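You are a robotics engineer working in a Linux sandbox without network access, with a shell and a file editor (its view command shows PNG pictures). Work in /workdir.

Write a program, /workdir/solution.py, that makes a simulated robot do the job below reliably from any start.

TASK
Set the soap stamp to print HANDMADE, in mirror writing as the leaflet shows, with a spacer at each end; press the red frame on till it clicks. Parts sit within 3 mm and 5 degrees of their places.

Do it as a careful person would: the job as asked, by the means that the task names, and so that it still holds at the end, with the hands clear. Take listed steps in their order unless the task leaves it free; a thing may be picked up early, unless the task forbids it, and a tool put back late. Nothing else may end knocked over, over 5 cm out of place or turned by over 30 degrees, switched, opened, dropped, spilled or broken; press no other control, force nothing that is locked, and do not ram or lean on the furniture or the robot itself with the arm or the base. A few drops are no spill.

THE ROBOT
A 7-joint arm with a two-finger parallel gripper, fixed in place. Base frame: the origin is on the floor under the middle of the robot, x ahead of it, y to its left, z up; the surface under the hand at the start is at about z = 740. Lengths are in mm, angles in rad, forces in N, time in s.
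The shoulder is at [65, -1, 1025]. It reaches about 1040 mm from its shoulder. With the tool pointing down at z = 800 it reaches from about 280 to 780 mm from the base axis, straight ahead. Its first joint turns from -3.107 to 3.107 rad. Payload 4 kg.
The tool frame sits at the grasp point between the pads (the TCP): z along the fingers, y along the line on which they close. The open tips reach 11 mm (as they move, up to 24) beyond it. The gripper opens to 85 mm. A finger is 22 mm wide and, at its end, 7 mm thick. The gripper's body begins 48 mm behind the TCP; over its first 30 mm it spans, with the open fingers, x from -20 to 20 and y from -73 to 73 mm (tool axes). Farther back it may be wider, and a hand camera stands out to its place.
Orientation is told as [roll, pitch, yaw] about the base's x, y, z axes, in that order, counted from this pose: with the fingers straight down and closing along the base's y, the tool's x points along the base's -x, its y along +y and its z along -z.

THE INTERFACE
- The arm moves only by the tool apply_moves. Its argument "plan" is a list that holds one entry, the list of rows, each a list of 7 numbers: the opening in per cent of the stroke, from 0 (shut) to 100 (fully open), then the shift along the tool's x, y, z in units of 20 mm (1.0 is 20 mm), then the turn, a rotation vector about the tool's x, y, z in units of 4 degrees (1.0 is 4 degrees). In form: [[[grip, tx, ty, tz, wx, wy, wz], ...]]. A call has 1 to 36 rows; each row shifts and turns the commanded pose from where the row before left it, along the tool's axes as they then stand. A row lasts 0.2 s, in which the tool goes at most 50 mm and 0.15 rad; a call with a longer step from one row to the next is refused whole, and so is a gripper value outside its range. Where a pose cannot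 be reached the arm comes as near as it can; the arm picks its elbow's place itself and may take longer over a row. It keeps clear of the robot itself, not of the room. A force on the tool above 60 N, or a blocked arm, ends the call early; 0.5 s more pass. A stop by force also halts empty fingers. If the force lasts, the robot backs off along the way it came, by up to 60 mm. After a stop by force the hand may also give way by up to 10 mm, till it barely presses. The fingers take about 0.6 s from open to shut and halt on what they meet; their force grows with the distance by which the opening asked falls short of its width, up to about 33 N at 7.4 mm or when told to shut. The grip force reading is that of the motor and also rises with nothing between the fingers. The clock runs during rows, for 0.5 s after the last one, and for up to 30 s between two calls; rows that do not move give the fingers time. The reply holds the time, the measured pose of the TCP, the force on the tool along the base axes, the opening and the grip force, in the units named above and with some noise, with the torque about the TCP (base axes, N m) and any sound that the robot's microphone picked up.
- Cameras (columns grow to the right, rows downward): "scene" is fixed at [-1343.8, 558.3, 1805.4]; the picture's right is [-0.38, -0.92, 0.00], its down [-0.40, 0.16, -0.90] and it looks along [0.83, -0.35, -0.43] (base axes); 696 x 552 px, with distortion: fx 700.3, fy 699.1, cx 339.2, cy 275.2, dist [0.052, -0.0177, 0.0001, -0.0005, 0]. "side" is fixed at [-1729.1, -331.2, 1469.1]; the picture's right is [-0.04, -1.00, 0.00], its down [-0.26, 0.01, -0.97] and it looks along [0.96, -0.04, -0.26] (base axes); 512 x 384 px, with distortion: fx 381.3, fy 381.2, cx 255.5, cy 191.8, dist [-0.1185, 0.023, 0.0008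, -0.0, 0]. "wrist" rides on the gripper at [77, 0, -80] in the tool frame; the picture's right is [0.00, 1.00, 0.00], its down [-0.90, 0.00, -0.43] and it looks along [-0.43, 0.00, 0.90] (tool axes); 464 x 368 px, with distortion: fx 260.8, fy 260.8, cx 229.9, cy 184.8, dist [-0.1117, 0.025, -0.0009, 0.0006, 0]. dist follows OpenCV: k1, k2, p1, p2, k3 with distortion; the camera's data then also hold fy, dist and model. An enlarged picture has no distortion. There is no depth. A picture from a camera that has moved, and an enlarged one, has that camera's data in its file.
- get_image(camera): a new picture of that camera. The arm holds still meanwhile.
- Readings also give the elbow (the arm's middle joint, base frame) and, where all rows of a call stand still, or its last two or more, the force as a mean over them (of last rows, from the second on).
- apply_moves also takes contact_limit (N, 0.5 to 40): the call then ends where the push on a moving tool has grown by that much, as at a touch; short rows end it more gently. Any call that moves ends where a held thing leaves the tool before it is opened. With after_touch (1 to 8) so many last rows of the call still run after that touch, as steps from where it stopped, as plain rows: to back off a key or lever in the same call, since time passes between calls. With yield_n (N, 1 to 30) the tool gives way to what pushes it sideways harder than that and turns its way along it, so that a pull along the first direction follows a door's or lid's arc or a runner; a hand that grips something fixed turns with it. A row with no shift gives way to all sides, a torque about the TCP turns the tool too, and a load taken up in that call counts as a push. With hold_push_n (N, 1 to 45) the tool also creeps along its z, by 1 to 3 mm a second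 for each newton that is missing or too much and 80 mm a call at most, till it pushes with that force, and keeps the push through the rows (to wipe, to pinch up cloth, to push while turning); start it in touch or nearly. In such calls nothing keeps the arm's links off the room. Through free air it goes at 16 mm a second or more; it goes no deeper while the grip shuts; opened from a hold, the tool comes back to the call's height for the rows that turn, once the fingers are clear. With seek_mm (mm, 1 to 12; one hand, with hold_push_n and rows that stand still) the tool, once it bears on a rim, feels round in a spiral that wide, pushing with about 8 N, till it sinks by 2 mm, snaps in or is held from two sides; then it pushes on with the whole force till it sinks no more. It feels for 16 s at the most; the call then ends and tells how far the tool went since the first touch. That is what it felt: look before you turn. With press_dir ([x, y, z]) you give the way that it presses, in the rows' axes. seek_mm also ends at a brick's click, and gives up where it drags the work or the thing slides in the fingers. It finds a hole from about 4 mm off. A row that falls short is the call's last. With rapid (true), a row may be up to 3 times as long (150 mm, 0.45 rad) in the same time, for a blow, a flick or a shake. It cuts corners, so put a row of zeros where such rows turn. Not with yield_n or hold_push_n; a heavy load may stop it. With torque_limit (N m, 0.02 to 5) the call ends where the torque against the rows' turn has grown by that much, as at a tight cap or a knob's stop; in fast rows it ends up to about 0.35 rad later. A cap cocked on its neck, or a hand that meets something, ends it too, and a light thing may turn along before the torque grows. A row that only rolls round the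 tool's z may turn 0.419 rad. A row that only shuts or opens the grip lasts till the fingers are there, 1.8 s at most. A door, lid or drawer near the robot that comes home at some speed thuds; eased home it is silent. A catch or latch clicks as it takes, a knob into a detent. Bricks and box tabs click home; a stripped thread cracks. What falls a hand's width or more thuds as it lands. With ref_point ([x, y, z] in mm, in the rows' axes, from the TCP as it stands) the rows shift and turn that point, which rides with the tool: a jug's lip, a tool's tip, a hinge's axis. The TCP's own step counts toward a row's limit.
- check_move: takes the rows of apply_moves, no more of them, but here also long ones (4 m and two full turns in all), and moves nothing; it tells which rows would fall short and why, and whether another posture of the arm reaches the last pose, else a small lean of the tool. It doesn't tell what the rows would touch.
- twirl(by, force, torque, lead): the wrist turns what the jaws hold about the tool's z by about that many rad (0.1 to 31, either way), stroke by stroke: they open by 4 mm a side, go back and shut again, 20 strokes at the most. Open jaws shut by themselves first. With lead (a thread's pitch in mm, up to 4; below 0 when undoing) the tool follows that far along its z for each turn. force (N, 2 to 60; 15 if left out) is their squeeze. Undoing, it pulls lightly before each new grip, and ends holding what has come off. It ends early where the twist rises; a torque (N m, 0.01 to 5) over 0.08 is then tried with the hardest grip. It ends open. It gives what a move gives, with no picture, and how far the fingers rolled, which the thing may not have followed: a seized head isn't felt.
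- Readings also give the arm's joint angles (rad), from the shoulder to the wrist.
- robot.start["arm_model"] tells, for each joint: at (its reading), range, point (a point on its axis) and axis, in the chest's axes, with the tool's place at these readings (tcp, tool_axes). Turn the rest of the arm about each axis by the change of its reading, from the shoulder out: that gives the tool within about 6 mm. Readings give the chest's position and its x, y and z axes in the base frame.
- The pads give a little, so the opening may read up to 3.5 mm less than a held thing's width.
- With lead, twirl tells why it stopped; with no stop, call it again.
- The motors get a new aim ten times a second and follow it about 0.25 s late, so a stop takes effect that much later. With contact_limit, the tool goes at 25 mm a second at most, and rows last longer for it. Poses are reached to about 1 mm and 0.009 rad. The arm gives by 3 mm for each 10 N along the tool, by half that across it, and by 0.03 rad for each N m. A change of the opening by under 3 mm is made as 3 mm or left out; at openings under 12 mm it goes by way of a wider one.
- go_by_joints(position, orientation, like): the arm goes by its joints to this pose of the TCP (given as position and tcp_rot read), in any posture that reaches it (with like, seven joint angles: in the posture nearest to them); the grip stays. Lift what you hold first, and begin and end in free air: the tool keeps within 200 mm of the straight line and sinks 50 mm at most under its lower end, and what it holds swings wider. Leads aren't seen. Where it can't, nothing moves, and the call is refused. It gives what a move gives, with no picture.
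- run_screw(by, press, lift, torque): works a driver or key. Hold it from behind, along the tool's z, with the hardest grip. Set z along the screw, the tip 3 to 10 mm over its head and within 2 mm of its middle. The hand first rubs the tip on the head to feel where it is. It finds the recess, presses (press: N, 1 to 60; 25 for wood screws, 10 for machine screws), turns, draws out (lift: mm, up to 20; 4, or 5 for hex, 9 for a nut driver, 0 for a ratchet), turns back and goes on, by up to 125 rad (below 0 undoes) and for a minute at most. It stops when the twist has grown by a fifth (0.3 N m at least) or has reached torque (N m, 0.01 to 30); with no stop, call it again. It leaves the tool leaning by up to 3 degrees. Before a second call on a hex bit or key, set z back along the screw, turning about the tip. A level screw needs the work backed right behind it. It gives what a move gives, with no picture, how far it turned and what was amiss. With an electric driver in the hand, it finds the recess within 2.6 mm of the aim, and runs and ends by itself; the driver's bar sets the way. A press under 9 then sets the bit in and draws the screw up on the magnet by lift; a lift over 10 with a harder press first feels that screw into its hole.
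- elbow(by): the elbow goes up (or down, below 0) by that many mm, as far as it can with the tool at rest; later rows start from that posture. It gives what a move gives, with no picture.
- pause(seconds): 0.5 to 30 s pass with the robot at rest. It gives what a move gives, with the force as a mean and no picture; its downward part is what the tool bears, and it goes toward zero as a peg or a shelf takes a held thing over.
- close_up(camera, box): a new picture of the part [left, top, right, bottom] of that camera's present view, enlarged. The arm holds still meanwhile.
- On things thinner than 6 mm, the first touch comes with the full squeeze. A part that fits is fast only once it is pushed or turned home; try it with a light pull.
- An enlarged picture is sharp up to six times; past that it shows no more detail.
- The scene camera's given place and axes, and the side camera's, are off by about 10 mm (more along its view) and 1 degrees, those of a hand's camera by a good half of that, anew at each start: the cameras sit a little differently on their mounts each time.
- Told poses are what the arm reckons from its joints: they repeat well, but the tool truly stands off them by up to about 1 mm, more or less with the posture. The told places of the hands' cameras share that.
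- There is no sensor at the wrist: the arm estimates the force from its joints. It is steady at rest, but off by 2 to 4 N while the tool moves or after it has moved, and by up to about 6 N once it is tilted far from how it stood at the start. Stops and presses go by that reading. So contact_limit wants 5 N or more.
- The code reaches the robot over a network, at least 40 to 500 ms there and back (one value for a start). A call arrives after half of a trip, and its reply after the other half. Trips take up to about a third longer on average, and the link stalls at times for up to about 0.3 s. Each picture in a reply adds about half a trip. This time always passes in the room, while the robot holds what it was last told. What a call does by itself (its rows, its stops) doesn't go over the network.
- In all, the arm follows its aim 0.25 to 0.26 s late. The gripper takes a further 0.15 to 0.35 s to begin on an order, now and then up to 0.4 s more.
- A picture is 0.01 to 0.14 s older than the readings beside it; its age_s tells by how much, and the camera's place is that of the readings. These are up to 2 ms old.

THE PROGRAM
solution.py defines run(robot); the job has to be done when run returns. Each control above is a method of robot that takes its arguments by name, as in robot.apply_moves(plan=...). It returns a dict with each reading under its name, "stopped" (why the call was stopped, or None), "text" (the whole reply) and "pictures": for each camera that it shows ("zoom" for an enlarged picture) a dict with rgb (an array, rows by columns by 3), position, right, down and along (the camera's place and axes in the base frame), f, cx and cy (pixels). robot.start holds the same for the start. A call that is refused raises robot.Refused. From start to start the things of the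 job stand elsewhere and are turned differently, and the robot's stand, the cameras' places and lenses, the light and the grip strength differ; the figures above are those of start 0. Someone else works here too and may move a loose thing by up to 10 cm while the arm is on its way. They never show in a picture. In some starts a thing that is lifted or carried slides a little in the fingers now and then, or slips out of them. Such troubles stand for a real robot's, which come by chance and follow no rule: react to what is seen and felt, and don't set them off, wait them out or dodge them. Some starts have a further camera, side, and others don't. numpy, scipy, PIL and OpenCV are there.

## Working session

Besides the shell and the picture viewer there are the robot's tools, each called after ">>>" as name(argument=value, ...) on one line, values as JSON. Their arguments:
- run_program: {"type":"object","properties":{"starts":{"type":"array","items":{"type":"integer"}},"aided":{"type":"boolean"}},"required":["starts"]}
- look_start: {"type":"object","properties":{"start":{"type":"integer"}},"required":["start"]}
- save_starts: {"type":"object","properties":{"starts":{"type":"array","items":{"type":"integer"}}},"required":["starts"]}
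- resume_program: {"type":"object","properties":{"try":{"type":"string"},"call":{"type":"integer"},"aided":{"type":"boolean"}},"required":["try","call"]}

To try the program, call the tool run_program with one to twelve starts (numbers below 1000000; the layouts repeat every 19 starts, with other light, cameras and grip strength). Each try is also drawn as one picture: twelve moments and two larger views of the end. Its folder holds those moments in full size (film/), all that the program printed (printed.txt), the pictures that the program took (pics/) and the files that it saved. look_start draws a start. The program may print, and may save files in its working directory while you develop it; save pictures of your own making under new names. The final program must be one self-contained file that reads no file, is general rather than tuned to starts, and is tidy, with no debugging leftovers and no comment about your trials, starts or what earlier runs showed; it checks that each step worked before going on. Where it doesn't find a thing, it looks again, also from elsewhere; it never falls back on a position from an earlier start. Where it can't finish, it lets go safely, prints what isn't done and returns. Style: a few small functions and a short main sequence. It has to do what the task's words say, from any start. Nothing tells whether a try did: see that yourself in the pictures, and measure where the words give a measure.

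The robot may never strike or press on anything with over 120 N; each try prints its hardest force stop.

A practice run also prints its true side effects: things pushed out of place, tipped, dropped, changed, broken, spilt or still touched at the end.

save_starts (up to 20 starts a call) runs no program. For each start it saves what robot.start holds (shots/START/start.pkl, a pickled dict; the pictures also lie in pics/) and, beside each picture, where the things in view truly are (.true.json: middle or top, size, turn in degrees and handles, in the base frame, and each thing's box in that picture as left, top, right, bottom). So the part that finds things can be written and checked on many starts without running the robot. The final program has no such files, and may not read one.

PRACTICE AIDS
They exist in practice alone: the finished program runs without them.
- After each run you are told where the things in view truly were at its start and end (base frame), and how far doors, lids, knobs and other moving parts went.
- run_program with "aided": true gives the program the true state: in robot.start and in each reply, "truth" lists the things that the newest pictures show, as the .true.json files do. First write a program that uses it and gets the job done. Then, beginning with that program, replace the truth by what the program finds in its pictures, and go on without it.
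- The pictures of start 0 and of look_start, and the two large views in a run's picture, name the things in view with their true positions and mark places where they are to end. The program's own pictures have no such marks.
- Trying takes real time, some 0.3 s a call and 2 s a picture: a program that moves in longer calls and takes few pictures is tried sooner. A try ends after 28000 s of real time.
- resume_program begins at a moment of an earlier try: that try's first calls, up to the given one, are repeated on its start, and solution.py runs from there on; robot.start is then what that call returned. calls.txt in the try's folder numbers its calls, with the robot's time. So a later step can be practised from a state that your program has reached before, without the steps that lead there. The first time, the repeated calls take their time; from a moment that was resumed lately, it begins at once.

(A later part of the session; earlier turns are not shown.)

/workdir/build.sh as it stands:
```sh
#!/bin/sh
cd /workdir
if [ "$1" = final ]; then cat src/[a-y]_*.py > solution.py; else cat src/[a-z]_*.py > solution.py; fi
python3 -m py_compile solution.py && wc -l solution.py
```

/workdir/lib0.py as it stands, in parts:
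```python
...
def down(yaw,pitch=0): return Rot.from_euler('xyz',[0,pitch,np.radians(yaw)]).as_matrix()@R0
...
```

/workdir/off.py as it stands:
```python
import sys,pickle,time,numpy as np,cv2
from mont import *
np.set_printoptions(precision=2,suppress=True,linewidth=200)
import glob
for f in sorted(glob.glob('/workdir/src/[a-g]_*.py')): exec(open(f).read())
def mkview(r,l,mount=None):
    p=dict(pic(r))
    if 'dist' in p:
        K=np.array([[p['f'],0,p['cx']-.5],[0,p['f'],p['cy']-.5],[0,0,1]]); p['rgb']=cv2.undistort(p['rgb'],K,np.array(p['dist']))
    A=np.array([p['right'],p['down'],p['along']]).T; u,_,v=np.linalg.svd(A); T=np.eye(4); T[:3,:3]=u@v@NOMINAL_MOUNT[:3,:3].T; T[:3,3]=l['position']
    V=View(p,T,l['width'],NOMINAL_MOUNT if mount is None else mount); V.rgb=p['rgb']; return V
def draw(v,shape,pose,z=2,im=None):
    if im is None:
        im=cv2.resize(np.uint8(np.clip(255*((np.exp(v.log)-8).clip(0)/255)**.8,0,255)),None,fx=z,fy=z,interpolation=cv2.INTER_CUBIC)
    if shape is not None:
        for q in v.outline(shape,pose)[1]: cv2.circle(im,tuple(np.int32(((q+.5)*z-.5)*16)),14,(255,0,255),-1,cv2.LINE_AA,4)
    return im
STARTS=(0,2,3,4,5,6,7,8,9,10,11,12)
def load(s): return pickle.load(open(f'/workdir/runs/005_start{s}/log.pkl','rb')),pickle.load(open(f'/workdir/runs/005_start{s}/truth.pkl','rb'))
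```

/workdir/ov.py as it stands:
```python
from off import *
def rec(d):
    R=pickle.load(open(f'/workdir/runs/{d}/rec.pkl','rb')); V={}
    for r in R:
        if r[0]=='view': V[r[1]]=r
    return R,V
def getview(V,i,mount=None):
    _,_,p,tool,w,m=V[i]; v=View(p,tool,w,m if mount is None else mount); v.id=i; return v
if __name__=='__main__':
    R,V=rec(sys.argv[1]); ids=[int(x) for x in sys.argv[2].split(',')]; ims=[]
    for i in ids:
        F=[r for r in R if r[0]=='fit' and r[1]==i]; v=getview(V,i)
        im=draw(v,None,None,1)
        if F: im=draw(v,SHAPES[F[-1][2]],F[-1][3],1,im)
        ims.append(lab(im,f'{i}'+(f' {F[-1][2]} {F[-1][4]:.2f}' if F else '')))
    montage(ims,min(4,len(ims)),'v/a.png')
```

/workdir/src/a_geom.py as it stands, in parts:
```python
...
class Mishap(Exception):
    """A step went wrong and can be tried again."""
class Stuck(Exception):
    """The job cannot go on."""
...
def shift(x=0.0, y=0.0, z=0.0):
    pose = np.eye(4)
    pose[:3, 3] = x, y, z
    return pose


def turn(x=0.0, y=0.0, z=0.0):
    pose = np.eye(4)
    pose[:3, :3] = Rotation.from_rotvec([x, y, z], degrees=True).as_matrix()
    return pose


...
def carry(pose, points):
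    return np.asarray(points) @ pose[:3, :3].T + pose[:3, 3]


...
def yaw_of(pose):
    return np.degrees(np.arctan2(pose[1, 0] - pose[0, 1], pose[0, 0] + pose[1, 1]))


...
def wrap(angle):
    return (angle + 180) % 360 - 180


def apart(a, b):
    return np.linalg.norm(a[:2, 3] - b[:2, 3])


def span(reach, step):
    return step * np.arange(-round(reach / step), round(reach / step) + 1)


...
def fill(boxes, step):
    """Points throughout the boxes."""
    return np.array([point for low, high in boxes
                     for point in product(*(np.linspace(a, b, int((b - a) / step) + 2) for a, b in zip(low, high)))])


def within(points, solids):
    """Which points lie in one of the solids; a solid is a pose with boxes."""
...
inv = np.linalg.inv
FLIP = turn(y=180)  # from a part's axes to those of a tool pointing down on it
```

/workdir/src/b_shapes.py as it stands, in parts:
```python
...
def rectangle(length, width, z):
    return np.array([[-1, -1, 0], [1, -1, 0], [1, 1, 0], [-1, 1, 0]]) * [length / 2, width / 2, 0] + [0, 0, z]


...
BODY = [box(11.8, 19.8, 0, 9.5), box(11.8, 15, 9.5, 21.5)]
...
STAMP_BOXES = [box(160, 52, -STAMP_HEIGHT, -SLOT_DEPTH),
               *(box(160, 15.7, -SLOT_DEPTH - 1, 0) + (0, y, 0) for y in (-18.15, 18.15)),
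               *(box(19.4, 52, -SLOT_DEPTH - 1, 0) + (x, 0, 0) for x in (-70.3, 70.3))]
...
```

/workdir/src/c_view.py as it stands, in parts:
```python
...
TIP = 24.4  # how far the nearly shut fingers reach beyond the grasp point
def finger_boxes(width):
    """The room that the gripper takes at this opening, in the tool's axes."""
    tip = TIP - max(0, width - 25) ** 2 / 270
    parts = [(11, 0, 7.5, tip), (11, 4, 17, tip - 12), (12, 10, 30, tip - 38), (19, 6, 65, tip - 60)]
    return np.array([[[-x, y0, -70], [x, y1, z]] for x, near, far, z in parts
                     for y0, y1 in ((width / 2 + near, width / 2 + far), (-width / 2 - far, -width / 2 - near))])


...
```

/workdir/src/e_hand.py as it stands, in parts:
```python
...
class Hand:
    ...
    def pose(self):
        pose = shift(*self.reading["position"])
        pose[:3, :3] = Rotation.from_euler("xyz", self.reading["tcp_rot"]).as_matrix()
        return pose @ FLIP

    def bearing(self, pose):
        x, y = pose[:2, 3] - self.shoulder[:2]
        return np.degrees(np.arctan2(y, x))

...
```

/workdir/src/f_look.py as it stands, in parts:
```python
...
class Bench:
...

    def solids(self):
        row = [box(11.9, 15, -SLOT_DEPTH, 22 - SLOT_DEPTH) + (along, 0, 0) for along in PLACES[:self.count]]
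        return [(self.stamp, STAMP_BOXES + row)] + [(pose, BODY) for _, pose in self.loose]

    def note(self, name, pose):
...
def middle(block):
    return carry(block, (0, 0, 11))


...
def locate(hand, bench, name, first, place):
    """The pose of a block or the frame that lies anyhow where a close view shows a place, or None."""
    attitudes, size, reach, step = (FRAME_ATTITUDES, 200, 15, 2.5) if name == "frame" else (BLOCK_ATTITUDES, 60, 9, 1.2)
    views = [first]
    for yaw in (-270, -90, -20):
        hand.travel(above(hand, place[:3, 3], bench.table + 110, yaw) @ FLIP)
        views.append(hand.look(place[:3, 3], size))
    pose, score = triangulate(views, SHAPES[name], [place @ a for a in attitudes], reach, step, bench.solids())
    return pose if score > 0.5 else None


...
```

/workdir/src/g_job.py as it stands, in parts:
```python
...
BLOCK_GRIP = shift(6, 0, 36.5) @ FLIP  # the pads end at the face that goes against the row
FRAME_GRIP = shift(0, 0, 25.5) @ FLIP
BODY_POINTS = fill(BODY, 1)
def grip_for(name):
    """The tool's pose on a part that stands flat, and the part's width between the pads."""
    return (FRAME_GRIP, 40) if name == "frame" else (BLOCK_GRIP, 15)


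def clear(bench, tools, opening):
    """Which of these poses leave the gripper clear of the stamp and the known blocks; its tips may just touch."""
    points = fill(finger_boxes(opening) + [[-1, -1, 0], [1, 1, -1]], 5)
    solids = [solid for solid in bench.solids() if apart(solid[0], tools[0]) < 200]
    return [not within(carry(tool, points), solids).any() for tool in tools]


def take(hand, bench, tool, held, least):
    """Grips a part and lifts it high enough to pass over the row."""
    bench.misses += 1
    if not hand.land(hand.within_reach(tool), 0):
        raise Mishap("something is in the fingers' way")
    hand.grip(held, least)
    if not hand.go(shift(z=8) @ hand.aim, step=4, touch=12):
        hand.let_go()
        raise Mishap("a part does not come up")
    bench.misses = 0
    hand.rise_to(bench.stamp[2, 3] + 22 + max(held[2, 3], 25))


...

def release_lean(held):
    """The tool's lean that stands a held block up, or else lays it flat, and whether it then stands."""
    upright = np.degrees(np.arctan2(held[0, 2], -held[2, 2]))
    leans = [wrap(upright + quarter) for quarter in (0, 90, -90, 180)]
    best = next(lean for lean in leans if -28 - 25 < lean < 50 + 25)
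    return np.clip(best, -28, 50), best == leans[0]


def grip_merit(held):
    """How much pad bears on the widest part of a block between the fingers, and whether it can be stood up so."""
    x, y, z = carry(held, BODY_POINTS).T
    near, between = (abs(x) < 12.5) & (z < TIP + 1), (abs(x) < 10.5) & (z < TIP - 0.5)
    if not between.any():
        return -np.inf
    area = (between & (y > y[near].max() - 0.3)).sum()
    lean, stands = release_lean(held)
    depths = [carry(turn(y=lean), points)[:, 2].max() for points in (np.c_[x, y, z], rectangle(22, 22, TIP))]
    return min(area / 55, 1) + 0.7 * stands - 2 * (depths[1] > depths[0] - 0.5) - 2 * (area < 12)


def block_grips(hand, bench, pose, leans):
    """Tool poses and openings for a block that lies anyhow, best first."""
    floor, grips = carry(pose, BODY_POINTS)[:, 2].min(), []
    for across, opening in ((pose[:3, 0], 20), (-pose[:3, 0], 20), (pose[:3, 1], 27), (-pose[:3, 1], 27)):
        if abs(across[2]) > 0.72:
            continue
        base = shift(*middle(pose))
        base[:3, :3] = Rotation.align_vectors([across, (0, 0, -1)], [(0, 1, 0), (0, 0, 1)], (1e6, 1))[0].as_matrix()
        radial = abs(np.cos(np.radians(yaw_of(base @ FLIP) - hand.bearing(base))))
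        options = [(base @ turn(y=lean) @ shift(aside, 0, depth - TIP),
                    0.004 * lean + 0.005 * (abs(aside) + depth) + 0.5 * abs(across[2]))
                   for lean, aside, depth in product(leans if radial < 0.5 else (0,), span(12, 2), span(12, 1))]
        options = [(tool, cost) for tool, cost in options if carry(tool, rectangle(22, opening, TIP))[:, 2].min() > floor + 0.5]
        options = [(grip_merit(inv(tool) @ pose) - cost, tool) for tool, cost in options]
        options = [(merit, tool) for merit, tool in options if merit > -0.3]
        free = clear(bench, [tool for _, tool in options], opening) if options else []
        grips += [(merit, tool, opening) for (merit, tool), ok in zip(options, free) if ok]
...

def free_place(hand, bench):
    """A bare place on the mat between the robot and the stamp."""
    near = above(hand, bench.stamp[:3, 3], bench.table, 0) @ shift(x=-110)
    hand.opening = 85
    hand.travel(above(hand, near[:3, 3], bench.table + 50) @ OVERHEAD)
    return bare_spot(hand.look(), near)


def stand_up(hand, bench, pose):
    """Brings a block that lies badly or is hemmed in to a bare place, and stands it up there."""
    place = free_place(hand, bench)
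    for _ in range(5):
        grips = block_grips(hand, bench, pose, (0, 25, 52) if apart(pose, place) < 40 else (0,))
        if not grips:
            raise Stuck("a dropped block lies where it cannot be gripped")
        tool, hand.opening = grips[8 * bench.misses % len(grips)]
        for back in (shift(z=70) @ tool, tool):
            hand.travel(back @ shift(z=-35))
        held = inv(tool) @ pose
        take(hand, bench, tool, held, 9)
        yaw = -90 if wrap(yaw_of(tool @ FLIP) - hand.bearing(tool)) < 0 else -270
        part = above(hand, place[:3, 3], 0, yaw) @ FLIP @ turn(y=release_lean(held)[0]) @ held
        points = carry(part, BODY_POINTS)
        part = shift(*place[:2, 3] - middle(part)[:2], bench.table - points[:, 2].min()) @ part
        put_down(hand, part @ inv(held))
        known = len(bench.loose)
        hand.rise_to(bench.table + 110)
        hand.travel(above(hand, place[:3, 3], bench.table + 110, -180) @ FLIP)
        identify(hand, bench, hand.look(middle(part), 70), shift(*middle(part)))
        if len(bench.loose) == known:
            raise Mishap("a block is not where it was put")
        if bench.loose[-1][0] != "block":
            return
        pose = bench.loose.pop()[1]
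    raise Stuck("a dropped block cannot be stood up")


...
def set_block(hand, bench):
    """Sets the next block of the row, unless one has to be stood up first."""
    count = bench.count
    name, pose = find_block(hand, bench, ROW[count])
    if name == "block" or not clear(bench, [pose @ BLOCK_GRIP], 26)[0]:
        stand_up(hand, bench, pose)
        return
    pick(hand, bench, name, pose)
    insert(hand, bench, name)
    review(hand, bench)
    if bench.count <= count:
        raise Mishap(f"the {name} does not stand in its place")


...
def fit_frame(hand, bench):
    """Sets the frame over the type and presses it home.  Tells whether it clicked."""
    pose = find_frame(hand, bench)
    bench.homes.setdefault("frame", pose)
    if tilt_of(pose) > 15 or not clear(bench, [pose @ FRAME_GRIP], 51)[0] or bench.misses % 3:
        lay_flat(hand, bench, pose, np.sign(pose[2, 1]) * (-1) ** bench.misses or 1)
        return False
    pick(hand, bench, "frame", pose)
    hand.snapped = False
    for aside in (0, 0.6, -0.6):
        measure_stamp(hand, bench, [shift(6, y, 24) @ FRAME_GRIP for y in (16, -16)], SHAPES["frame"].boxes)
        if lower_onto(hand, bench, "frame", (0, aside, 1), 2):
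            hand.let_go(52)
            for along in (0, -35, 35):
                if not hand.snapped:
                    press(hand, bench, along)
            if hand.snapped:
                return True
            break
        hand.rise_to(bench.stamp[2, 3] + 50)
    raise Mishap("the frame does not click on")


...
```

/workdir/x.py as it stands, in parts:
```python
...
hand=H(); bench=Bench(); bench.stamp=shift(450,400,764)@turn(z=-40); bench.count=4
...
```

```bash
cd /workdir && python3 - <<'E'
p='src/g_job.py'; s=open(p).read()
a=s.index('def release_lean('); b=s.index('def free_place(')
s=s[:a]+'''def release_lean(held):
    """The tool's lean that stands a held block up, or else lays it flat, and how good that is."""
    leans = np.arange(-28, 51)
    up = np.c_[np.sin(np.radians(leans)), 0 * leans, -np.cos(np.radians(leans))] @ held[:3, :3]
    merits = np.where(up[:, 2] > 0.9, 0.7 + up[:, 2], abs(up[:, :2]).max(1))
    return leans[merits.argmax()], merits.max()


def grip_merit(held):
    """Rates a grip on a block by how much pad bears on it and how well it can be put down."""
    x, y, z = carry(held, BODY_POINTS).T
    near, between = (abs(x) < 12.5) & (z < TIP + 1), (abs(x) < 10.5) & (z < TIP - 0.5)
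    area = (between & (y > y[near].max(initial=0) - 0.3)).sum()
    lean, merit = release_lean(held)
    block, tips = (carry(turn(y=lean), points)[:, 2].max() for points in (np.c_[x, y, z], rectangle(22, 22, TIP)))
    return min(area / 55, 1) + merit if area > 12 and block > tips + 0.5 else 0


def block_grips(hand, bench, pose, leans):
    """Tool poses and openings for a block that lies anyhow, best first."""
    floor, grips = carry(pose, BODY_POINTS)[:, 2].min(), []
    for (axis, opening), sign in product(enumerate((20, 27, 33)), (1, -1)):
        base, across = shift(*middle(pose)), sign * pose[:3, axis]
        base[:3, :3] = Rotation.align_vectors([across, (0, 0, -1)], [(0, 1, 0), (0, 0, 1)], (1e6, 1))[0].as_matrix()
        crosswise = abs(np.cos(np.radians(yaw_of(base @ FLIP) - hand.bearing(base)))) < 0.5
        hull, solids = hull_of(opening), bench.solids(pose)
        for lean, aside, depth in product(leans if crosswise else (0,), span(12, 2), span(12, 1)):
            tool = base @ turn(y=lean) @ shift(aside, 0, depth - TIP)
            merit = abs(across[2]) < 0.72 and grip_merit(inv(tool) @ pose)
            if merit and carry(tool, hull)[:, 2].min() > floor + 1 and not within(carry(tool, hull), solids).any():
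                cost = 0.004 * lean + 0.005 * (abs(aside) + depth + opening) + 0.5 * abs(across[2])
                grips.append((cost - merit, tool, opening))
    return [grip[1:] for grip in sorted(grips, key=lambda grip: grip[0])]


'''+s[b:]
a=s.index('def clear('); b=s.index('def take(')
s=s[:a]+'''def hull_of(opening):
    """Points of the gripper that have to stay clear of things; its tips may just touch."""
    return fill(finger_boxes(opening) + [[-1, -1, 0], [1, 1, -1]], 5)


def has_room(bench, name, pose):
    grip, width = grip_for(name)
    return not within(carry(pose @ grip, hull_of(width + 11)), bench.solids(pose)).any()


'''+s[b:]
s=s.replace('not clear(bench, [pose @ BLOCK_GRIP], 26)[0]','not has_room(bench, name, pose)').replace('not clear(bench, [pose @ FRAME_GRIP], 51)[0]','not has_room(bench, "frame", pose)')
s=s.replace('''raise Stuck("a dropped block lies where it cannot be gripped")''','''raise Mishap("a block lies where it cannot be gripped")''')
s=s.replace('''        yaw = -90 if wrap(''','''        yaw = -180 if abs(held[1, 2]) > 0.7 else -90 if wrap(''')
open(p,'w').write(s)
p='src/f_look.py'; s=open(p).read()
s=s.replace('''    def solids(self):
''','''    def solids(self, near=None):
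''').replace('''        return [(self.stamp, STAMP_BOXES + row)] + [(pose, BODY) for _, pose in self.loose]
''','''        solids = [(self.stamp, STAMP_BOXES + row)] + [(pose, BODY) for _, pose in self.loose]
        return [solid for solid in solids if near is None or apart(solid[0], near) < 160]
''').replace("reach, step, bench.solids())","reach, step, bench.solids(place))")
open(p,'w').write(s)
E
python3 x.py && ./build.sh
```

```text
xlie 699 open 27 tilt 52 mid in tip [-2.  0.  4.] merit 2.68 release (np.int64(-28), np.float64(1.6848077530122079)) tipz 741.3 1.7s
ylie 1302 open 20 tilt 52 mid in tip [-0. -0.  5.] merit 2.63 release (np.int64(-28), np.float64(1.6335804264972014)) tipz 743.8 2.7s
inv 1114 open 20 tilt 0 mid in tip [-0. -0.  8.] merit 1.77 release (np.int64(50), np.float64(0.7660444431189783)) tipz 761.0 2.9s
xlie0 500 open 27 tilt 0 mid in tip [-0.  0. -0.] merit 2.00 release (np.int64(0), np.float64(1.0)) tipz 745.9 1.3s
ylie0 731 open 20 tilt 0 mid in tip [-0.  0.  6.] merit 2.00 release (np.int64(-11), np.float64(1.0)) tipz 755.4 1.8s
up 1000 open 20 tilt 0 mid in tip [ 0. -0.  7.] merit 2.70 release (np.int64(0), np.float64(1.7000000000000002)) tipz 758.0 2.2s
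slotx 18 open 27 tilt 0 mid in tip [-2.  0.  4.] merit 1.40 release (np.int64(0), np.float64(1.0)) tipz 763.9 1.3s
sloty 317 open 20 tilt 0 mid in tip [-0.  0.  6.] merit 2.00 release (np.int64(-11), np.float64(1.0)) tipz 769.4 1.4s
slot90 336 open 20 tilt 0 mid in tip [0. 0. 7.] merit 2.70 release (np.int64(0), np.float64(1.7)) tipz 772.0 2.1s
ontop 500 open 27 tilt 0 mid in tip [ 0. -0. -0.] merit 2.00 release (np.int64(0), np.float64(1.0)) tipz 783.9 1.1s
byside 127 open 33 tilt 0 mid in tip [2. 0. 3.] merit 2.00 release (np.int64(0), np.float64(1.0)) tipz 748.9 1.3s
byside2 84 open 27 tilt 0 mid in tip [ 2.  0. -1.] merit 2.00 release (np.int64(0), np.float64(1.0)) tipz 744.9 1.2s
byside_up 246 open 20 tilt 0 mid in tip [-2.  0.  7.] merit 2.70 release (np.int64(0), np.float64(1.7)) tipz 758.0 1.6s
rim 136 open 33 tilt 0 mid in tip [2. 0. 3.] merit 2.00 release (np.int64(0), np.float64(1.0)) tipz 772.9 1.0s
lean 399 open 20 tilt 0 mid in tip [0. 0. 6.] merit 2.70 release (np.int64(35), np.float64(1.7)) tipz 775.7 1.2s
1088 solution.py<string>:115: UserWarning: Optimal rotation is not uniquely or poorly defined for the given sets of vectors.
```

```bash
cd /workdir && python3 - <<'E'
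p='src/g_job.py'; s=open(p).read()
s=s.replace('''sign * pose[:3, axis]
''','''sign * pose[:3, axis]
        if abs(across[2]) > 0.72:
            continue
''').replace("merit = abs(across[2]) < 0.72 and grip_merit","merit = grip_merit")
open(p,'w').write(s)
E
./build.sh
```

```text
1090 solution.py
```

>>> run_program(starts=[10], aided=true)

```text
start 10: the program ran to its end; ended at 218 s after 83 calls; force stops 0; side effects: type spacer1 is still touched; picture: runs/010_start10/film.png
truly, at the start (base frame, mm): steel stamp block middle [443.0, 397.0, 755.0], turned -123.0 degrees; letter e block middle [618.0, 207.0, 756.0], turned -50.0 degrees; letter d block middle [577.0, 172.0, 756.0], turned -50.0 degrees; letter a block middle [631.0, 108.0, 756.0], turned -50.0 degrees; letter m block middle [564.0, 271.0, 756.0], turned -50.0 degrees; letter d block middle [672.0, 142.0, 756.0], turned -50.0 degrees; letter n block middle [523.0, 236.0, 756.0], turned -50.0 degrees; letter a block middle [645.0, 175.0, 756.0], turned -50.0 degrees; letter h block middle [604.0, 140.0, 756.0], turned -50.0 degrees; blank spacer middle [261.0, 515.0, 755.0], turned -47.0 degrees; blank spacer middle [302.0, 471.0, 755.0], turned -47.0 degrees; red keeper frame middle [321.0, 531.0, 749.0], turned -47.0 degrees; letter t block middle [550.0, 204.0, 756.0], turned -50.0 degrees; letter l block middle [591.0, 239.0, 756.0], turned -50.0 degrees; type tray middle [597.0, 189.0, 745.0], turned -50.0 degrees; frame tray middle [303.0, 514.0, 745.0], turned -47.0 degrees
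truly, at the end (base frame, mm): steel stamp block middle [443.0, 397.0, 755.0], turned -123.0 degrees; letter e block middle [618.0, 207.0, 756.0], turned -50.0 degrees; letter d block middle [577.0, 172.0, 756.0], turned -50.0 degrees; letter a block middle [631.0, 108.0, 756.0], turned -50.0 degrees; letter m block middle [564.0, 271.0, 756.0], turned -50.0 degrees; letter d block middle [672.0, 142.0, 756.0], turned -50.0 degrees; letter n block middle [523.0, 236.0, 756.0], turned -50.0 degrees; letter a block middle [645.0, 175.0, 756.0], turned -50.0 degrees; letter h block middle [604.0, 140.0, 756.0], turned -50.0 degrees; blank spacer middle [261.0, 515.0, 755.0], turned -47.0 degrees; blank spacer middle [471.0, 441.0, 765.0], turned -123.0 degrees; red keeper frame middle [321.0, 531.0, 749.0], turned -47.0 degrees; frame tray middle [303.0, 514.0, 745.0], turned -47.0 degrees; leaflet middle [616.0, 604.0, 873.0], turned -43.0 degrees; letter l block middle [591.0, 239.0, 756.0], turned -50.0 degrees; letter t block middle [550.0, 204.0, 756.0], turned -50.0 degrees
Trying again: the spacer is not where it was
^^^^^^^^^
  File "solution.py", line 1072, in _send2
    try: _send(self, poses, **o)
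         ~~~~~^^^^^^^^^^^^^^^^^^
  File "solution.py", line 453, in send
    self.reading, before, self.aim = self.robot.apply_moves(plan=[rows], **options), self.aim, poses[-1]
                                     ~~~~~~~~~~~~~~~~~~~~~~^^^^^^^^^^^^^^^^^^^^^^^^
           ~~~~~~~~~~~~^^
Refused: row 1 steps farther than a row can; nothing moved
```

```bash
cd /workdir && sed -n '/^\[21\]/,$p' runs/010_start10/dbg.txt | sed 's/  */ /g' | cut -c1-170 | grep -v "best_spot\|^ " | head -130 | awk '!/ move /  || NR>85'
```

```text
[21] < calibrate = None
[21] MOUNT [-5.19 7.58 8.99 -0.32 -0.05 0.05] [ 441.96 396.67 764.09 -0. -0. -122.78]
[21] > review real 53
[23] < settle (v23) stamp [ 441.96 396.67 764.09 -0. -0. -122.78] = ([ 441.97 396.43 764.09 -0. -0. -122.68] 0.90)
[23] > set_block real 60
[28] < read_glyph v28 [258.06 514.08 743.59 0. 0. 0. ] 9 = (None [262.51 516.78 743.59 0. 0. -45. ])
[29] < read_glyph v29 [300.06 470.08 743.59 0. 0. 0. ] 9 = (None [298.36 469.63 743.59 0. 0. 125. ])
[35] < triangulate (v28 v31 v33 v35) <4020> = ([260.43 514.8 743.17 1.72 -0.98 134.15] 0.57)
[35] TRI [28, 31, 33, 35] [260.61 514.56 754.17] tilt 2 score 0.57
[36] < read_glyph v36 [260.43 514.8 743.17 0. 0. 134.16] 2 = (None [261.13 514.1 743.17 0. 0. 133. ])
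[36] < identify v28 = None
[36] LOOSE spacer
[42] < triangulate (v29 v38 v40 v42) <4020> = ([301.87 470.68 743.1 0.03 -0.18 -47.03] 0.56)
[42] TRI [29, 38, 40, 42] [301.84 470.69 754.1 ] tilt 0 score 0.56
[43] < read_glyph v43 [301.87 470.68 743.1 0. 0. -47.03] 2 = (None [302.07 470.73 743.1 0. 0. -48. ])
[43] < identify v29 = None
[43] LOOSE spacer spacer
[43] < find_block spacer = (spacer [301.87 470.68 743.1 0. 0. -47.03])
[43] > pick spacer [301.87 470.68 743.1 0. 0. -47.03] real 226
[45] < settle (v45) spacer [301.87 470.68 743.1 0. 0. -47.03] = ([301.61 470.43 743.1 0. 0. -46.8 ] 0.67)
[47] < settle (v45 v47) spacer [301.61 470.43 743.1 0. 0. -46.8 ] = ([308.73 465.85 741.65 0. 0. -45.83] 0.03)
[47] MISHAP pick the spacer is not where it was [305.3 466.2 817.3]
[47] > tidy_up real 236
[49] > review real 241
[51] < settle (v51) stamp [ 441.97 396.43 764.09 -0. -0. -122.68] = ([ 442.5 396.23 764.09 -0. -0. -122.68] 0.89)
[52] < seated 0 = False
[52] SEAT spacer [ 2.1 -0.9 2. ] 0.44 False
[54] < settle (v54) spacer [260.43 514.8 743.17 0. 0. 134.16] = ([260.48 514.7 743.17 0. 0. 133.09] 0.77)
[62] < triangulate (v56 v58 v60 v62) <4020> = ([340.55 450.55 744.28 -0.11 -0.48 -49.89] 0.79)
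[62] TRI [56, 58, 60, 62] [340.48 450.61 755.28] tilt 0 score 0.79
[63] < read_glyph v63 [340.55 450.55 744.28 0. 0. -49.89] 2 = (None [340.75 450.35 744.28 0. 0. -51. ])
[63] < identify v56 = None
[63] LOOSE spacer spacer
[63] > set_block real 326
[63] < find_block spacer = (spacer [340.55 450.55 744.28 0. 0. -49.89])
[63] > pick spacer [340.55 450.55 744.28 0. 0. -49.89] real 326
[65] < settle (v65) spacer [340.55 450.55 744.28 0. 0. -49.89] = ([340.19 450.7 744.28 0. 0. -50.2 ] 0.66)
[67] < settle (v65 v67) spacer [340.19 450.7 744.28 0. 0. -50.2 ] = ([340.05 450.45 743.52 0. 0. -50.07] 0.89)
[67] > take [343.9 445.85 780.02 76.17 163.09 -0. ] [ 6. 0. 36.5 -0. -180. -0. ] 12.50 real 332
[73] > insert spacer real 348
[75] < settle (v75) stamp [ 442.5 396.23 764.09 -0. -0. -122.68] = ([ 441.9 397.32 764.09 -0. -0. -122.74] 0.91)
[77] HELD spacer [ 0.59 -0.6 -0.95 0. -1.31 0. ] 0.69 at [-49.44 0.15 19.25]
[81] < lower_onto spacer = True
[82] HELD spacer level [ 2.8 -0.6 -0.26 0. -10.26 0. ] 0.60 at [-49.26 0.43 -9.95]
[83] Traceback (most recent call last):
Refused: row 1 steps farther than a row can; nothing moved

[83] END real 369
```

```bash
cd /workdir && sed -n '/^\[76\]/,/^\[82\]/p' runs/010_start10/dbg.txt | sed 's/  */ /g' | cut -c1-190; python3 ov.py 010_start10 77,82,28,31,33,35,45,47
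```

```text
[76] move 2 [466.3 434. 820.8] miss [-0.55 0.69 0.79 -0.11 -0. 0.04] F [0.7, 1.4, -0.4] w 14.7 t 208.7 q [-3 70 2 59 9]
[77] HELD spacer [ 0.59 -0.6 -0.95 0. -1.31 0. ] 0.69 at [-49.44 0.15 19.25]
[78] move 2 [466.3 434.7 818.7] miss [ 0.29 -0.29 0.72 -0. -0.27 0.04] F [1.1, 1.0, -0.1] w 14.7 t 210.4 q [-3 72 2 57 9]
[79] move 5 7 [467.1 434.3 805. ] miss [0.35 0.64 0.42 0.11 0.07 0.1 ] F [0.5, 0.9, 0.6] w 14.7 t 212.2 q [-3 73 2 55 9]
[80] move 13 7 [466.9 434.4 790.9] miss [0.37 0.38 0.52 0.11 0.07 0.1 ] F [0.2, 0.6, 1.0] w 14.7 t 215.6 q [-3 73 2 53 9]
[81] move 4 [467.2 434.7 790.8] miss [ 0.88 0.46 -3.37 -0. 0.18 0.04] F [-0.9, -0.9, 7.3] w 14.7 t 217.1 q [-3 73 2 53 9]
[81] < lower_onto spacer = True
[82] HELD spacer level [ 2.8 -0.6 -0.26 0. -10.26 0. ] 0.60 at [-49.26 0.43 -9.95]
```

View /workdir/v/a.png

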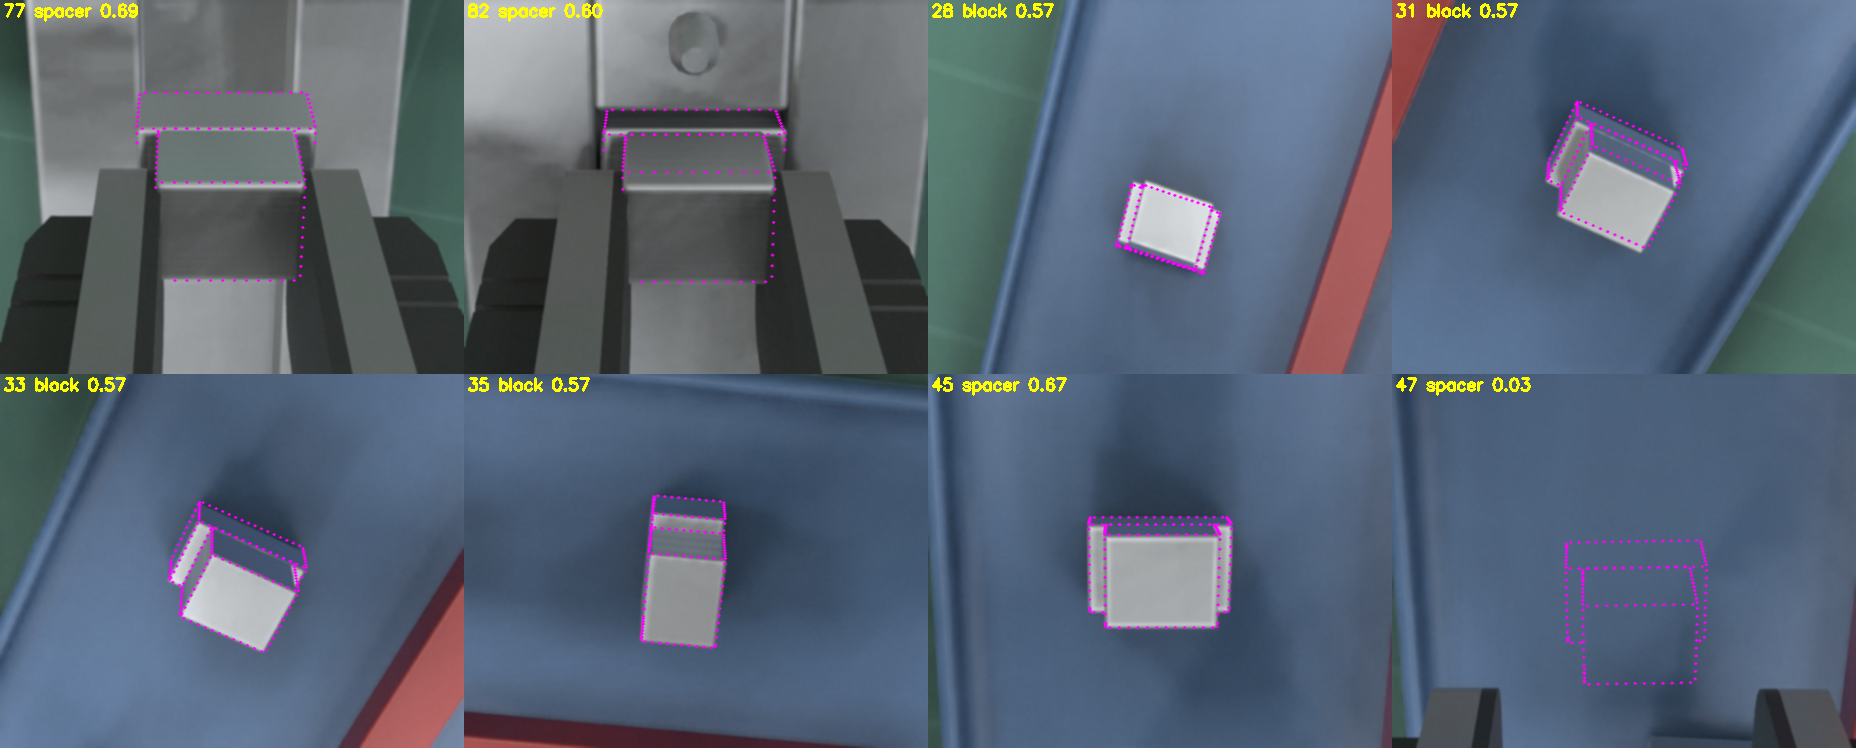

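```bash
cd /workdir; ls; wc -l src/*; cat build.sh; cat src/a_geom.py src/b_shapes.py src/c_view.py
```

```text
__pycache__
build.sh
lib0.py
m1.py
m2.py
m3.py
m4.py
meas.py
mont.py
mounts.pkl
o1.py
o2.py
o3.py
o4.py
off.py
ov.py
pics
res.py
runs
shots
sm.sh
solution.py
src
src_v1
start0
t1.py
v
x.py
x1.npy
  111 src/a_geom.py
   71 src/b_shapes.py
  143 src/c_view.py
   74 src/d_find.py
  130 src/e_hand.py
  208 src/f_look.py
  287 src/g_job.py
   66 src/z_debug.py
 1090 total
#!/bin/sh
cd /workdir
if [ "$1" = final ]; then cat src/[a-y]_*.py > solution.py; else cat src/[a-z]_*.py > solution.py; fi
python3 -m py_compile solution.py && wc -l solution.py
"""Sets the soap stamp to print HANDMADE and locks the type with the red frame.

Poses are 4x4 matrices in mm and degrees.  A part's origin is the middle of its
underside (the stamp's: of its top), x runs along the row of type and y is a letter's up.
"""
from itertools import product

import cv2
import numpy as np
from scipy.optimize import least_squares
from scipy.spatial.transform import Rotation

ROW = ["spacer", *reversed("HANDMADE"), "spacer"]
PLACES = [-54.6 + 11.85 * k for k in range(9)] + [53.6]  # along the slot
STAMP_HEIGHT, SLOT_LENGTH, SLOT_DEPTH, TRAY_FLOOR = 24, 121.2, 10, 3.5


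class Mishap(Exception):
    """A step went wrong and can be tried again."""


class Stuck(Exception):
    """The job cannot go on."""


# ---------------------------------------------------------------- geometry

def shift(x=0.0, y=0.0, z=0.0):
    pose = np.eye(4)
    pose[:3, 3] = x, y, z
    return pose


def turn(x=0.0, y=0.0, z=0.0):
    pose = np.eye(4)
    pose[:3, :3] = Rotation.from_rotvec([x, y, z], degrees=True).as_matrix()
    return pose


def nudge(six):
    return shift(*six[:3]) @ turn(*six[3:])


def carry(pose, points):
    return np.asarray(points) @ pose[:3, :3].T + pose[:3, 3]


def six_of(pose):
    return np.r_[pose[:3, 3], Rotation.from_matrix(pose[:3, :3]).as_rotvec(degrees=True)]


def yaw_of(pose):
    return np.degrees(np.arctan2(pose[1, 0] - pose[0, 1], pose[0, 0] + pose[1, 1]))


def tilt_of(pose):
    return np.degrees(np.arccos(np.clip(pose[2, 2], -1, 1)))


def wrap(angle):
    return (angle + 180) % 360 - 180


def apart(a, b):
    return np.linalg.norm(a[:2, 3] - b[:2, 3])


def span(reach, step):
    return step * np.arange(-round(reach / step), round(reach / step) + 1)


def grid(reach, step):
    """Points round the origin, as far as reach along x and y, or along each axis if it has three values."""
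    return np.array(list(product(*(span(r, step) for r in (reach if np.ndim(reach) else (reach, reach, 0))))))


def box(length, width, bottom, top):
    return np.array([[-length / 2, -width / 2, bottom], [length / 2, width / 2, top]])


def fill(boxes, step):
    """Points throughout the boxes."""
    return np.array([point for low, high in boxes
                     for point in product(*(np.linspace(a, b, int((b - a) / step) + 2) for a, b in zip(low, high)))])


def within(points, solids):
    """Which points lie in one of the solids; a solid is a pose with boxes."""
    found = np.zeros(len(points), bool)
    for pose, boxes in solids:
        local = carry(inv(pose), points)
        for low, high in boxes:
            found |= ((local > low) & (local < high)).all(1)
    return found


def hidden(points, eye, solids):
    """Which points one of the solids screens from the eye."""
    found = np.zeros(len(points), bool)
    for pose, boxes in solids:
        local, rays = carry(inv(pose), points), (eye - points) @ pose[:3, :3] + 1e-9
        t = (np.reshape(boxes, (-1, 2, 3)) + [[0.05], [-0.05]] - local[:, None, None]) / rays[:, None, None]
        enters, leaves = t.min(2).max(2), t.max(2).min(2)
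        found |= ((enters < leaves) & (leaves > 0)).any(1)
    return found


inv = np.linalg.inv
FLIP = turn(y=180)  # from a part's axes to those of a tool pointing down on it


# ---------------------------------------------------------------- the parts

def rectangle(length, width, z):
    return np.array([[-1, -1, 0], [1, -1, 0], [1, 1, 0], [-1, 1, 0]]) * [length / 2, width / 2, 0] + [0, 0, z]


def loop(corners):
    return list(zip(corners, np.roll(corners, -1, axis=0)))


def box_edges(limits):
    low, high = (rectangle(*2 * limits[1, :2], z) for z in limits[:, 2])
    return loop(low) + loop(high) + list(zip(low, high))


class Shape:
    """A part's edges as points with tangents, its solid boxes, and the colours its edges show in."""

    def __init__(self, edges, step, boxes=(), colours=np.eye(3)):
        points, tangents = [], []
        for a, b in edges:
            length = np.linalg.norm(b - a)
            count = int(round(length / step))
            points += [a + (b - a) * (i + 0.5) / count for i in range(count)]
            tangents += [(b - a) / length] * count
        self.points, self.tangents = np.array(points), np.array(tangents)
        self.boxes, self.colours = boxes, np.float32(colours)


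GLYPH_TOP = 24
GLYPH_STROKES = {  # centre lines in half widths and half heights, as read in print
    "H": [[(-1, -1), (-1, 1)], [(1, -1), (1, 1)], [(-1, 0), (1, 0)]],
    "A": [[(-1, -1), (0, 1), (1, -1)], [(-0.6, -0.3), (0.6, -0.3)]],
    "N": [[(-1, -1), (-1, 1), (1, -1), (1, 1)]],
    "D": [[(-1, -1), (-1, 1), (0.3, 1), (1, 0.5), (1, -0.5), (0.3, -1), (-1, -1)]],
    "M": [[(-1, -1), (-1, 1), (0, -0.38), (1, 1), (1, -1)]],
    "E": [[(1, -1), (-1, -1), (-1, 1), (1, 1)], [(-1, 0), (0.33, 0)]],
    "T": [[(-1, 1), (1, 1)], [(0, 1), (0, -1)]],
    "L": [[(-1, 1), (-1, -1), (1, -1)]],
}


def glyph_picture(letter, yaw, size, scale):
    """The mirrored letter from above, white on black, x along the columns and y along the rows."""
    picture = np.zeros((size, size), np.uint8)
    for stroke in GLYPH_STROKES[letter]:
        line = np.multiply(stroke, (-3.8, 5.25)) @ turn(z=yaw)[:2, :2].T * scale + (size - 1) / 2
        cv2.polylines(picture, [np.int32(np.round(line * 16))], False, 255, round(1.9 * scale), shift=4)
    return picture


def glyph_edges(letter):
    contours, _ = cv2.findContours(glyph_picture(letter, 0, 801, 40), cv2.RETR_LIST, cv2.CHAIN_APPROX_NONE)
    outlines = [(cv2.approxPolyDP(c, 2, True)[:, 0] - 400) / 40 for c in contours]
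    return [edge for o in outlines for edge in loop(np.c_[o, np.full(len(o), GLYPH_TOP)])]


BODY = [box(11.8, 19.8, 0, 9.5), box(11.8, 15, 9.5, 21.5)]
BODY_EDGES = box_edges(BODY[0]) + box_edges(BODY[1])
GLYPH_EDGES = {"spacer": [], **{letter: glyph_edges(letter) for letter in GLYPH_STROKES}}
FACES = {name: Shape(loop(rectangle(11.8, 15, 21.5)) + edges, 0.8) for name, edges in GLYPH_EDGES.items()}
SHAPES = {name: Shape(BODY_EDGES + edges, 1.2, BODY) for name, edges in GLYPH_EDGES.items()}
SHAPES["block"] = SHAPES["spacer"]  # one whose face has not been read
SHAPES["frame"] = Shape(box_edges(box(156, 40, 0, 9.6)) + loop(rectangle(122, 17, 9.6)), 4, [box(156, 40, 0, 9.6)])
STAMP_EDGES = loop(rectangle(160, 52, 0))
STAMP_BOXES = [box(160, 52, -STAMP_HEIGHT, -SLOT_DEPTH),
               *(box(160, 15.7, -SLOT_DEPTH - 1, 0) + (0, y, 0) for y in (-18.15, 18.15)),
               *(box(19.4, 52, -SLOT_DEPTH - 1, 0) + (x, 0, 0) for x in (-70.3, 70.3))]
SHAPES["stamp"] = Shape(STAMP_EDGES + 2 * STAMP_EDGES[1::2], 4, STAMP_BOXES, [[1, -1, 0]])  # the ends count threefold


# ---------------------------------------------------------------- pictures

NOMINAL_MOUNT = shift(77, 0, -80) @ turn(y=-25.474) @ turn(z=90)  # the hand camera in the tool's axes
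TIP = 24.4  # how far the nearly shut fingers reach beyond the grasp point


def finger_boxes(width):
    """The room that the gripper takes at this opening, in the tool's axes."""
    tip = TIP - max(0, width - 25) ** 2 / 270
    parts = [(11, 0, 7.5, tip), (11, 4, 17, tip - 12), (12, 10, 30, tip - 38), (19, 6, 65, tip - 60)]
    return np.array([[[-x, y0, -70], [x, y1, z]] for x, near, far, z in parts
                     for y0, y1 in ((width / 2 + near, width / 2 + far), (-width / 2 - far, -width / 2 - near))])


class View:
    """An undistorted picture from the hand camera, with the tool's pose at that moment."""

    def __init__(self, picture, tool, width, mount):
        self.log = np.log(cv2.GaussianBlur(np.float32(picture["rgb"]), (0, 0), 0.8) + 8)
        self.f, self.centre = picture["f"], np.array([picture["cx"], picture["cy"]]) - 0.5
        self.tool, self.mount, self.screens = tool, mount, [(tool, finger_boxes(width))]

    @property
    def eye(self):
        return (self.tool @ self.mount)[:3, 3]

    def project(self, points):
        local = carry(inv(self.tool @ self.mount), points)
        return local[..., :2] / np.maximum(local[..., 2:], 1) * self.f + self.centre

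    def scale(self, point):
        """Pixels to the mm at this point."""
        return self.f / carry(inv(self.tool @ self.mount), point)[2]

    def shows(self, points):
        pixels = self.project(points)
        inside = ((pixels > 2) & (pixels < np.array(self.log.shape[1::-1]) - 3)).all(1)
        return inside & ~hidden(points, self.eye, self.screens)

    def outline(self, shape, pose):
        """The shape's visible edge points, with their pixels and the edges' normals in the picture."""
        placed = carry(pose, shape.points)
        keep = self.shows(placed) & ~hidden(placed, self.eye, [(pose, shape.boxes)])
        pixels = self.project(placed[keep])
        along = self.project(carry(pose, shape.points[keep] + 0.1 * shape.tangents[keep])) - pixels
        normals = along[:, ::-1] * (1, -1) / (np.linalg.norm(along, axis=1)[:, None] + 1e-9)
        return shape.points[keep], pixels, normals

    def plan(self, pose, reach, step):
        """Points on a grid in the pose's xy plane, the picture's colours there, and which of them it shows."""
        x, y = np.meshgrid(span(reach, step), span(reach, step))
        points = carry(pose, np.dstack([x, y, 0 * x]))
        return points, sample(self.log, self.project(points)), self.shows(points.reshape(-1, 3)).reshape(x.shape)

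    def erase(self, solids):
        """Paints over the solids in a cold colour like the mat's; what is red stays."""
        mask = np.zeros(self.log.shape[:2], np.uint8)
        for pose, boxes in solids:
            for limits in boxes:
                corners = self.project(carry(pose, fill([limits + [[-2], [2]]], 1000)))
                cv2.fillConvexPoly(mask, cv2.convexHull(np.int32(np.round(corners))), 1)
        self.log[(mask > 0) & (tint(self.log)[..., 0] < 0.45)] = 3, 4, 3

    def edge_field(self, colours, blur):
        """Edge strength, saturating at 1, as a vector at twice the angle of the edge's normal."""
        image = cv2.GaussianBlur(self.log, (0, 0), blur) @ colours.T
        down, right = np.gradient(image * blur, axis=(0, 1))
        energy = (right ** 2 + down ** 2).sum(2) + 0.02 ** 2
        return np.float32(np.dstack([(right ** 2 - down ** 2).sum(2) / energy, (2 * right * down).sum(2) / energy]))


def tint(colours):
    """Red and blue over green."""
    return colours[..., ::2] - colours[..., 1:2]


def sample(image, pixels, border=cv2.BORDER_REPLICATE):
    return np.atleast_3d(cv2.remap(image, np.float32(pixels), None, cv2.INTER_LINEAR, borderMode=border))


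def rank(views, shape, poses, offsets=((0, 0, 0),), blur=0.15):
    """Each pose, shifted by the offset at which its edges agree best with the views, and that score; best first."""
    fields = [view.edge_field(shape.colours, max(0.8, blur * view.scale(poses[0][:3, 3]))) for view in views]
    offsets, ranking = np.asarray(offsets), []
    for pose in poses:
        sums, count = np.zeros(len(offsets)), 0
        for view, field in zip(views, fields):
            points, _, normals = view.outline(shape, pose)
            if len(points):
                seen = sample(field, view.project(carry(pose, points) + offsets[:, None]), cv2.BORDER_CONSTANT)
                wanted = np.c_[normals[:, 0] ** 2 - normals[:, 1] ** 2, 2 * normals.prod(1)]
                sums += seen.reshape(len(offsets), -1) @ wanted.ravel()
            count += max(len(points), len(shape.points) / 4)
        ranking.append((shift(*offsets[sums.argmax()]) @ pose, sums.max() / count))
    return sorted(ranking, key=lambda entry: -entry[1])


def agreement(views, shape, pose):
    return rank(views, shape, [pose])[0][1]


def trace(view, shape, pose, reach):
    """Visible points of the shape, the strongest edge within reach of each, and the edges' normals per mm."""
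    points, pixels, normals = view.outline(shape, pose)
    if not len(points):
        return points, pixels, normals
    scale = view.scale(pose[:3, 3])
    steps = span(np.ceil(reach * scale + 1), 0.5)
    lines = pixels[:, None] + normals[:, None] * steps[:, None]
    sideways = normals[:, None, ::-1] * (1, -1)
    profiles = sum(sample(view.log, lines + k * sideways) for k in (-2, 0, 2)) @ shape.colours.T
    slope = np.linalg.norm(np.gradient(profiles, axis=1), axis=2)
    peak = np.clip(slope.argmax(1), 1, len(steps) - 2)
    before, top, after = (slope[np.arange(len(peak)), peak + k] for k in (-1, 0, 1))
    found = (top > before) & (top > after)
    offset = steps[peak] + 0.25 * (before - after) / np.minimum(before - 2 * top + after, -1e-9)
    return points[found], (pixels + normals * offset[:, None])[found], normals[found] / scale


def refine(views, shape, pose, slack, reaches=(0.6, 0.3), mount_slack=(0,) * 6, guesses=None):
    """Fits the pose to the edges in the views; slack says how freely each of its six values may change.

    With mount_slack the camera's mount is fitted too, beginning with a guess of the pose for each view.
    """
    slack, mount = np.r_[slack, mount_slack], views[0].mount
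    values, guesses = np.zeros(12), guesses or [pose] * len(views)

    def misfits(free):
        values[slack > 0] = free
        for view in views:
            view.mount = mount @ nudge(values[6:])
        fitted = pose @ nudge(values[:6])
        gaps = np.concatenate([((view.project(carry(fitted, points)) - pixels) * normals).sum(1)
                               for view, (points, pixels, normals) in zip(views, traces)])
        return np.r_[np.sign(gaps) * np.sqrt(np.log1p((3 * gaps / reach) ** 2)), free / slack[slack > 0]]

    for reach in reaches:
        traces = [trace(view, shape, guess, reach) for view, guess in zip(views, guesses)]
        misfits(least_squares(misfits, values[slack > 0], max_nfev=30).x)
        guesses = [pose @ nudge(values[:6])] * len(views)
    return guesses[0]
```

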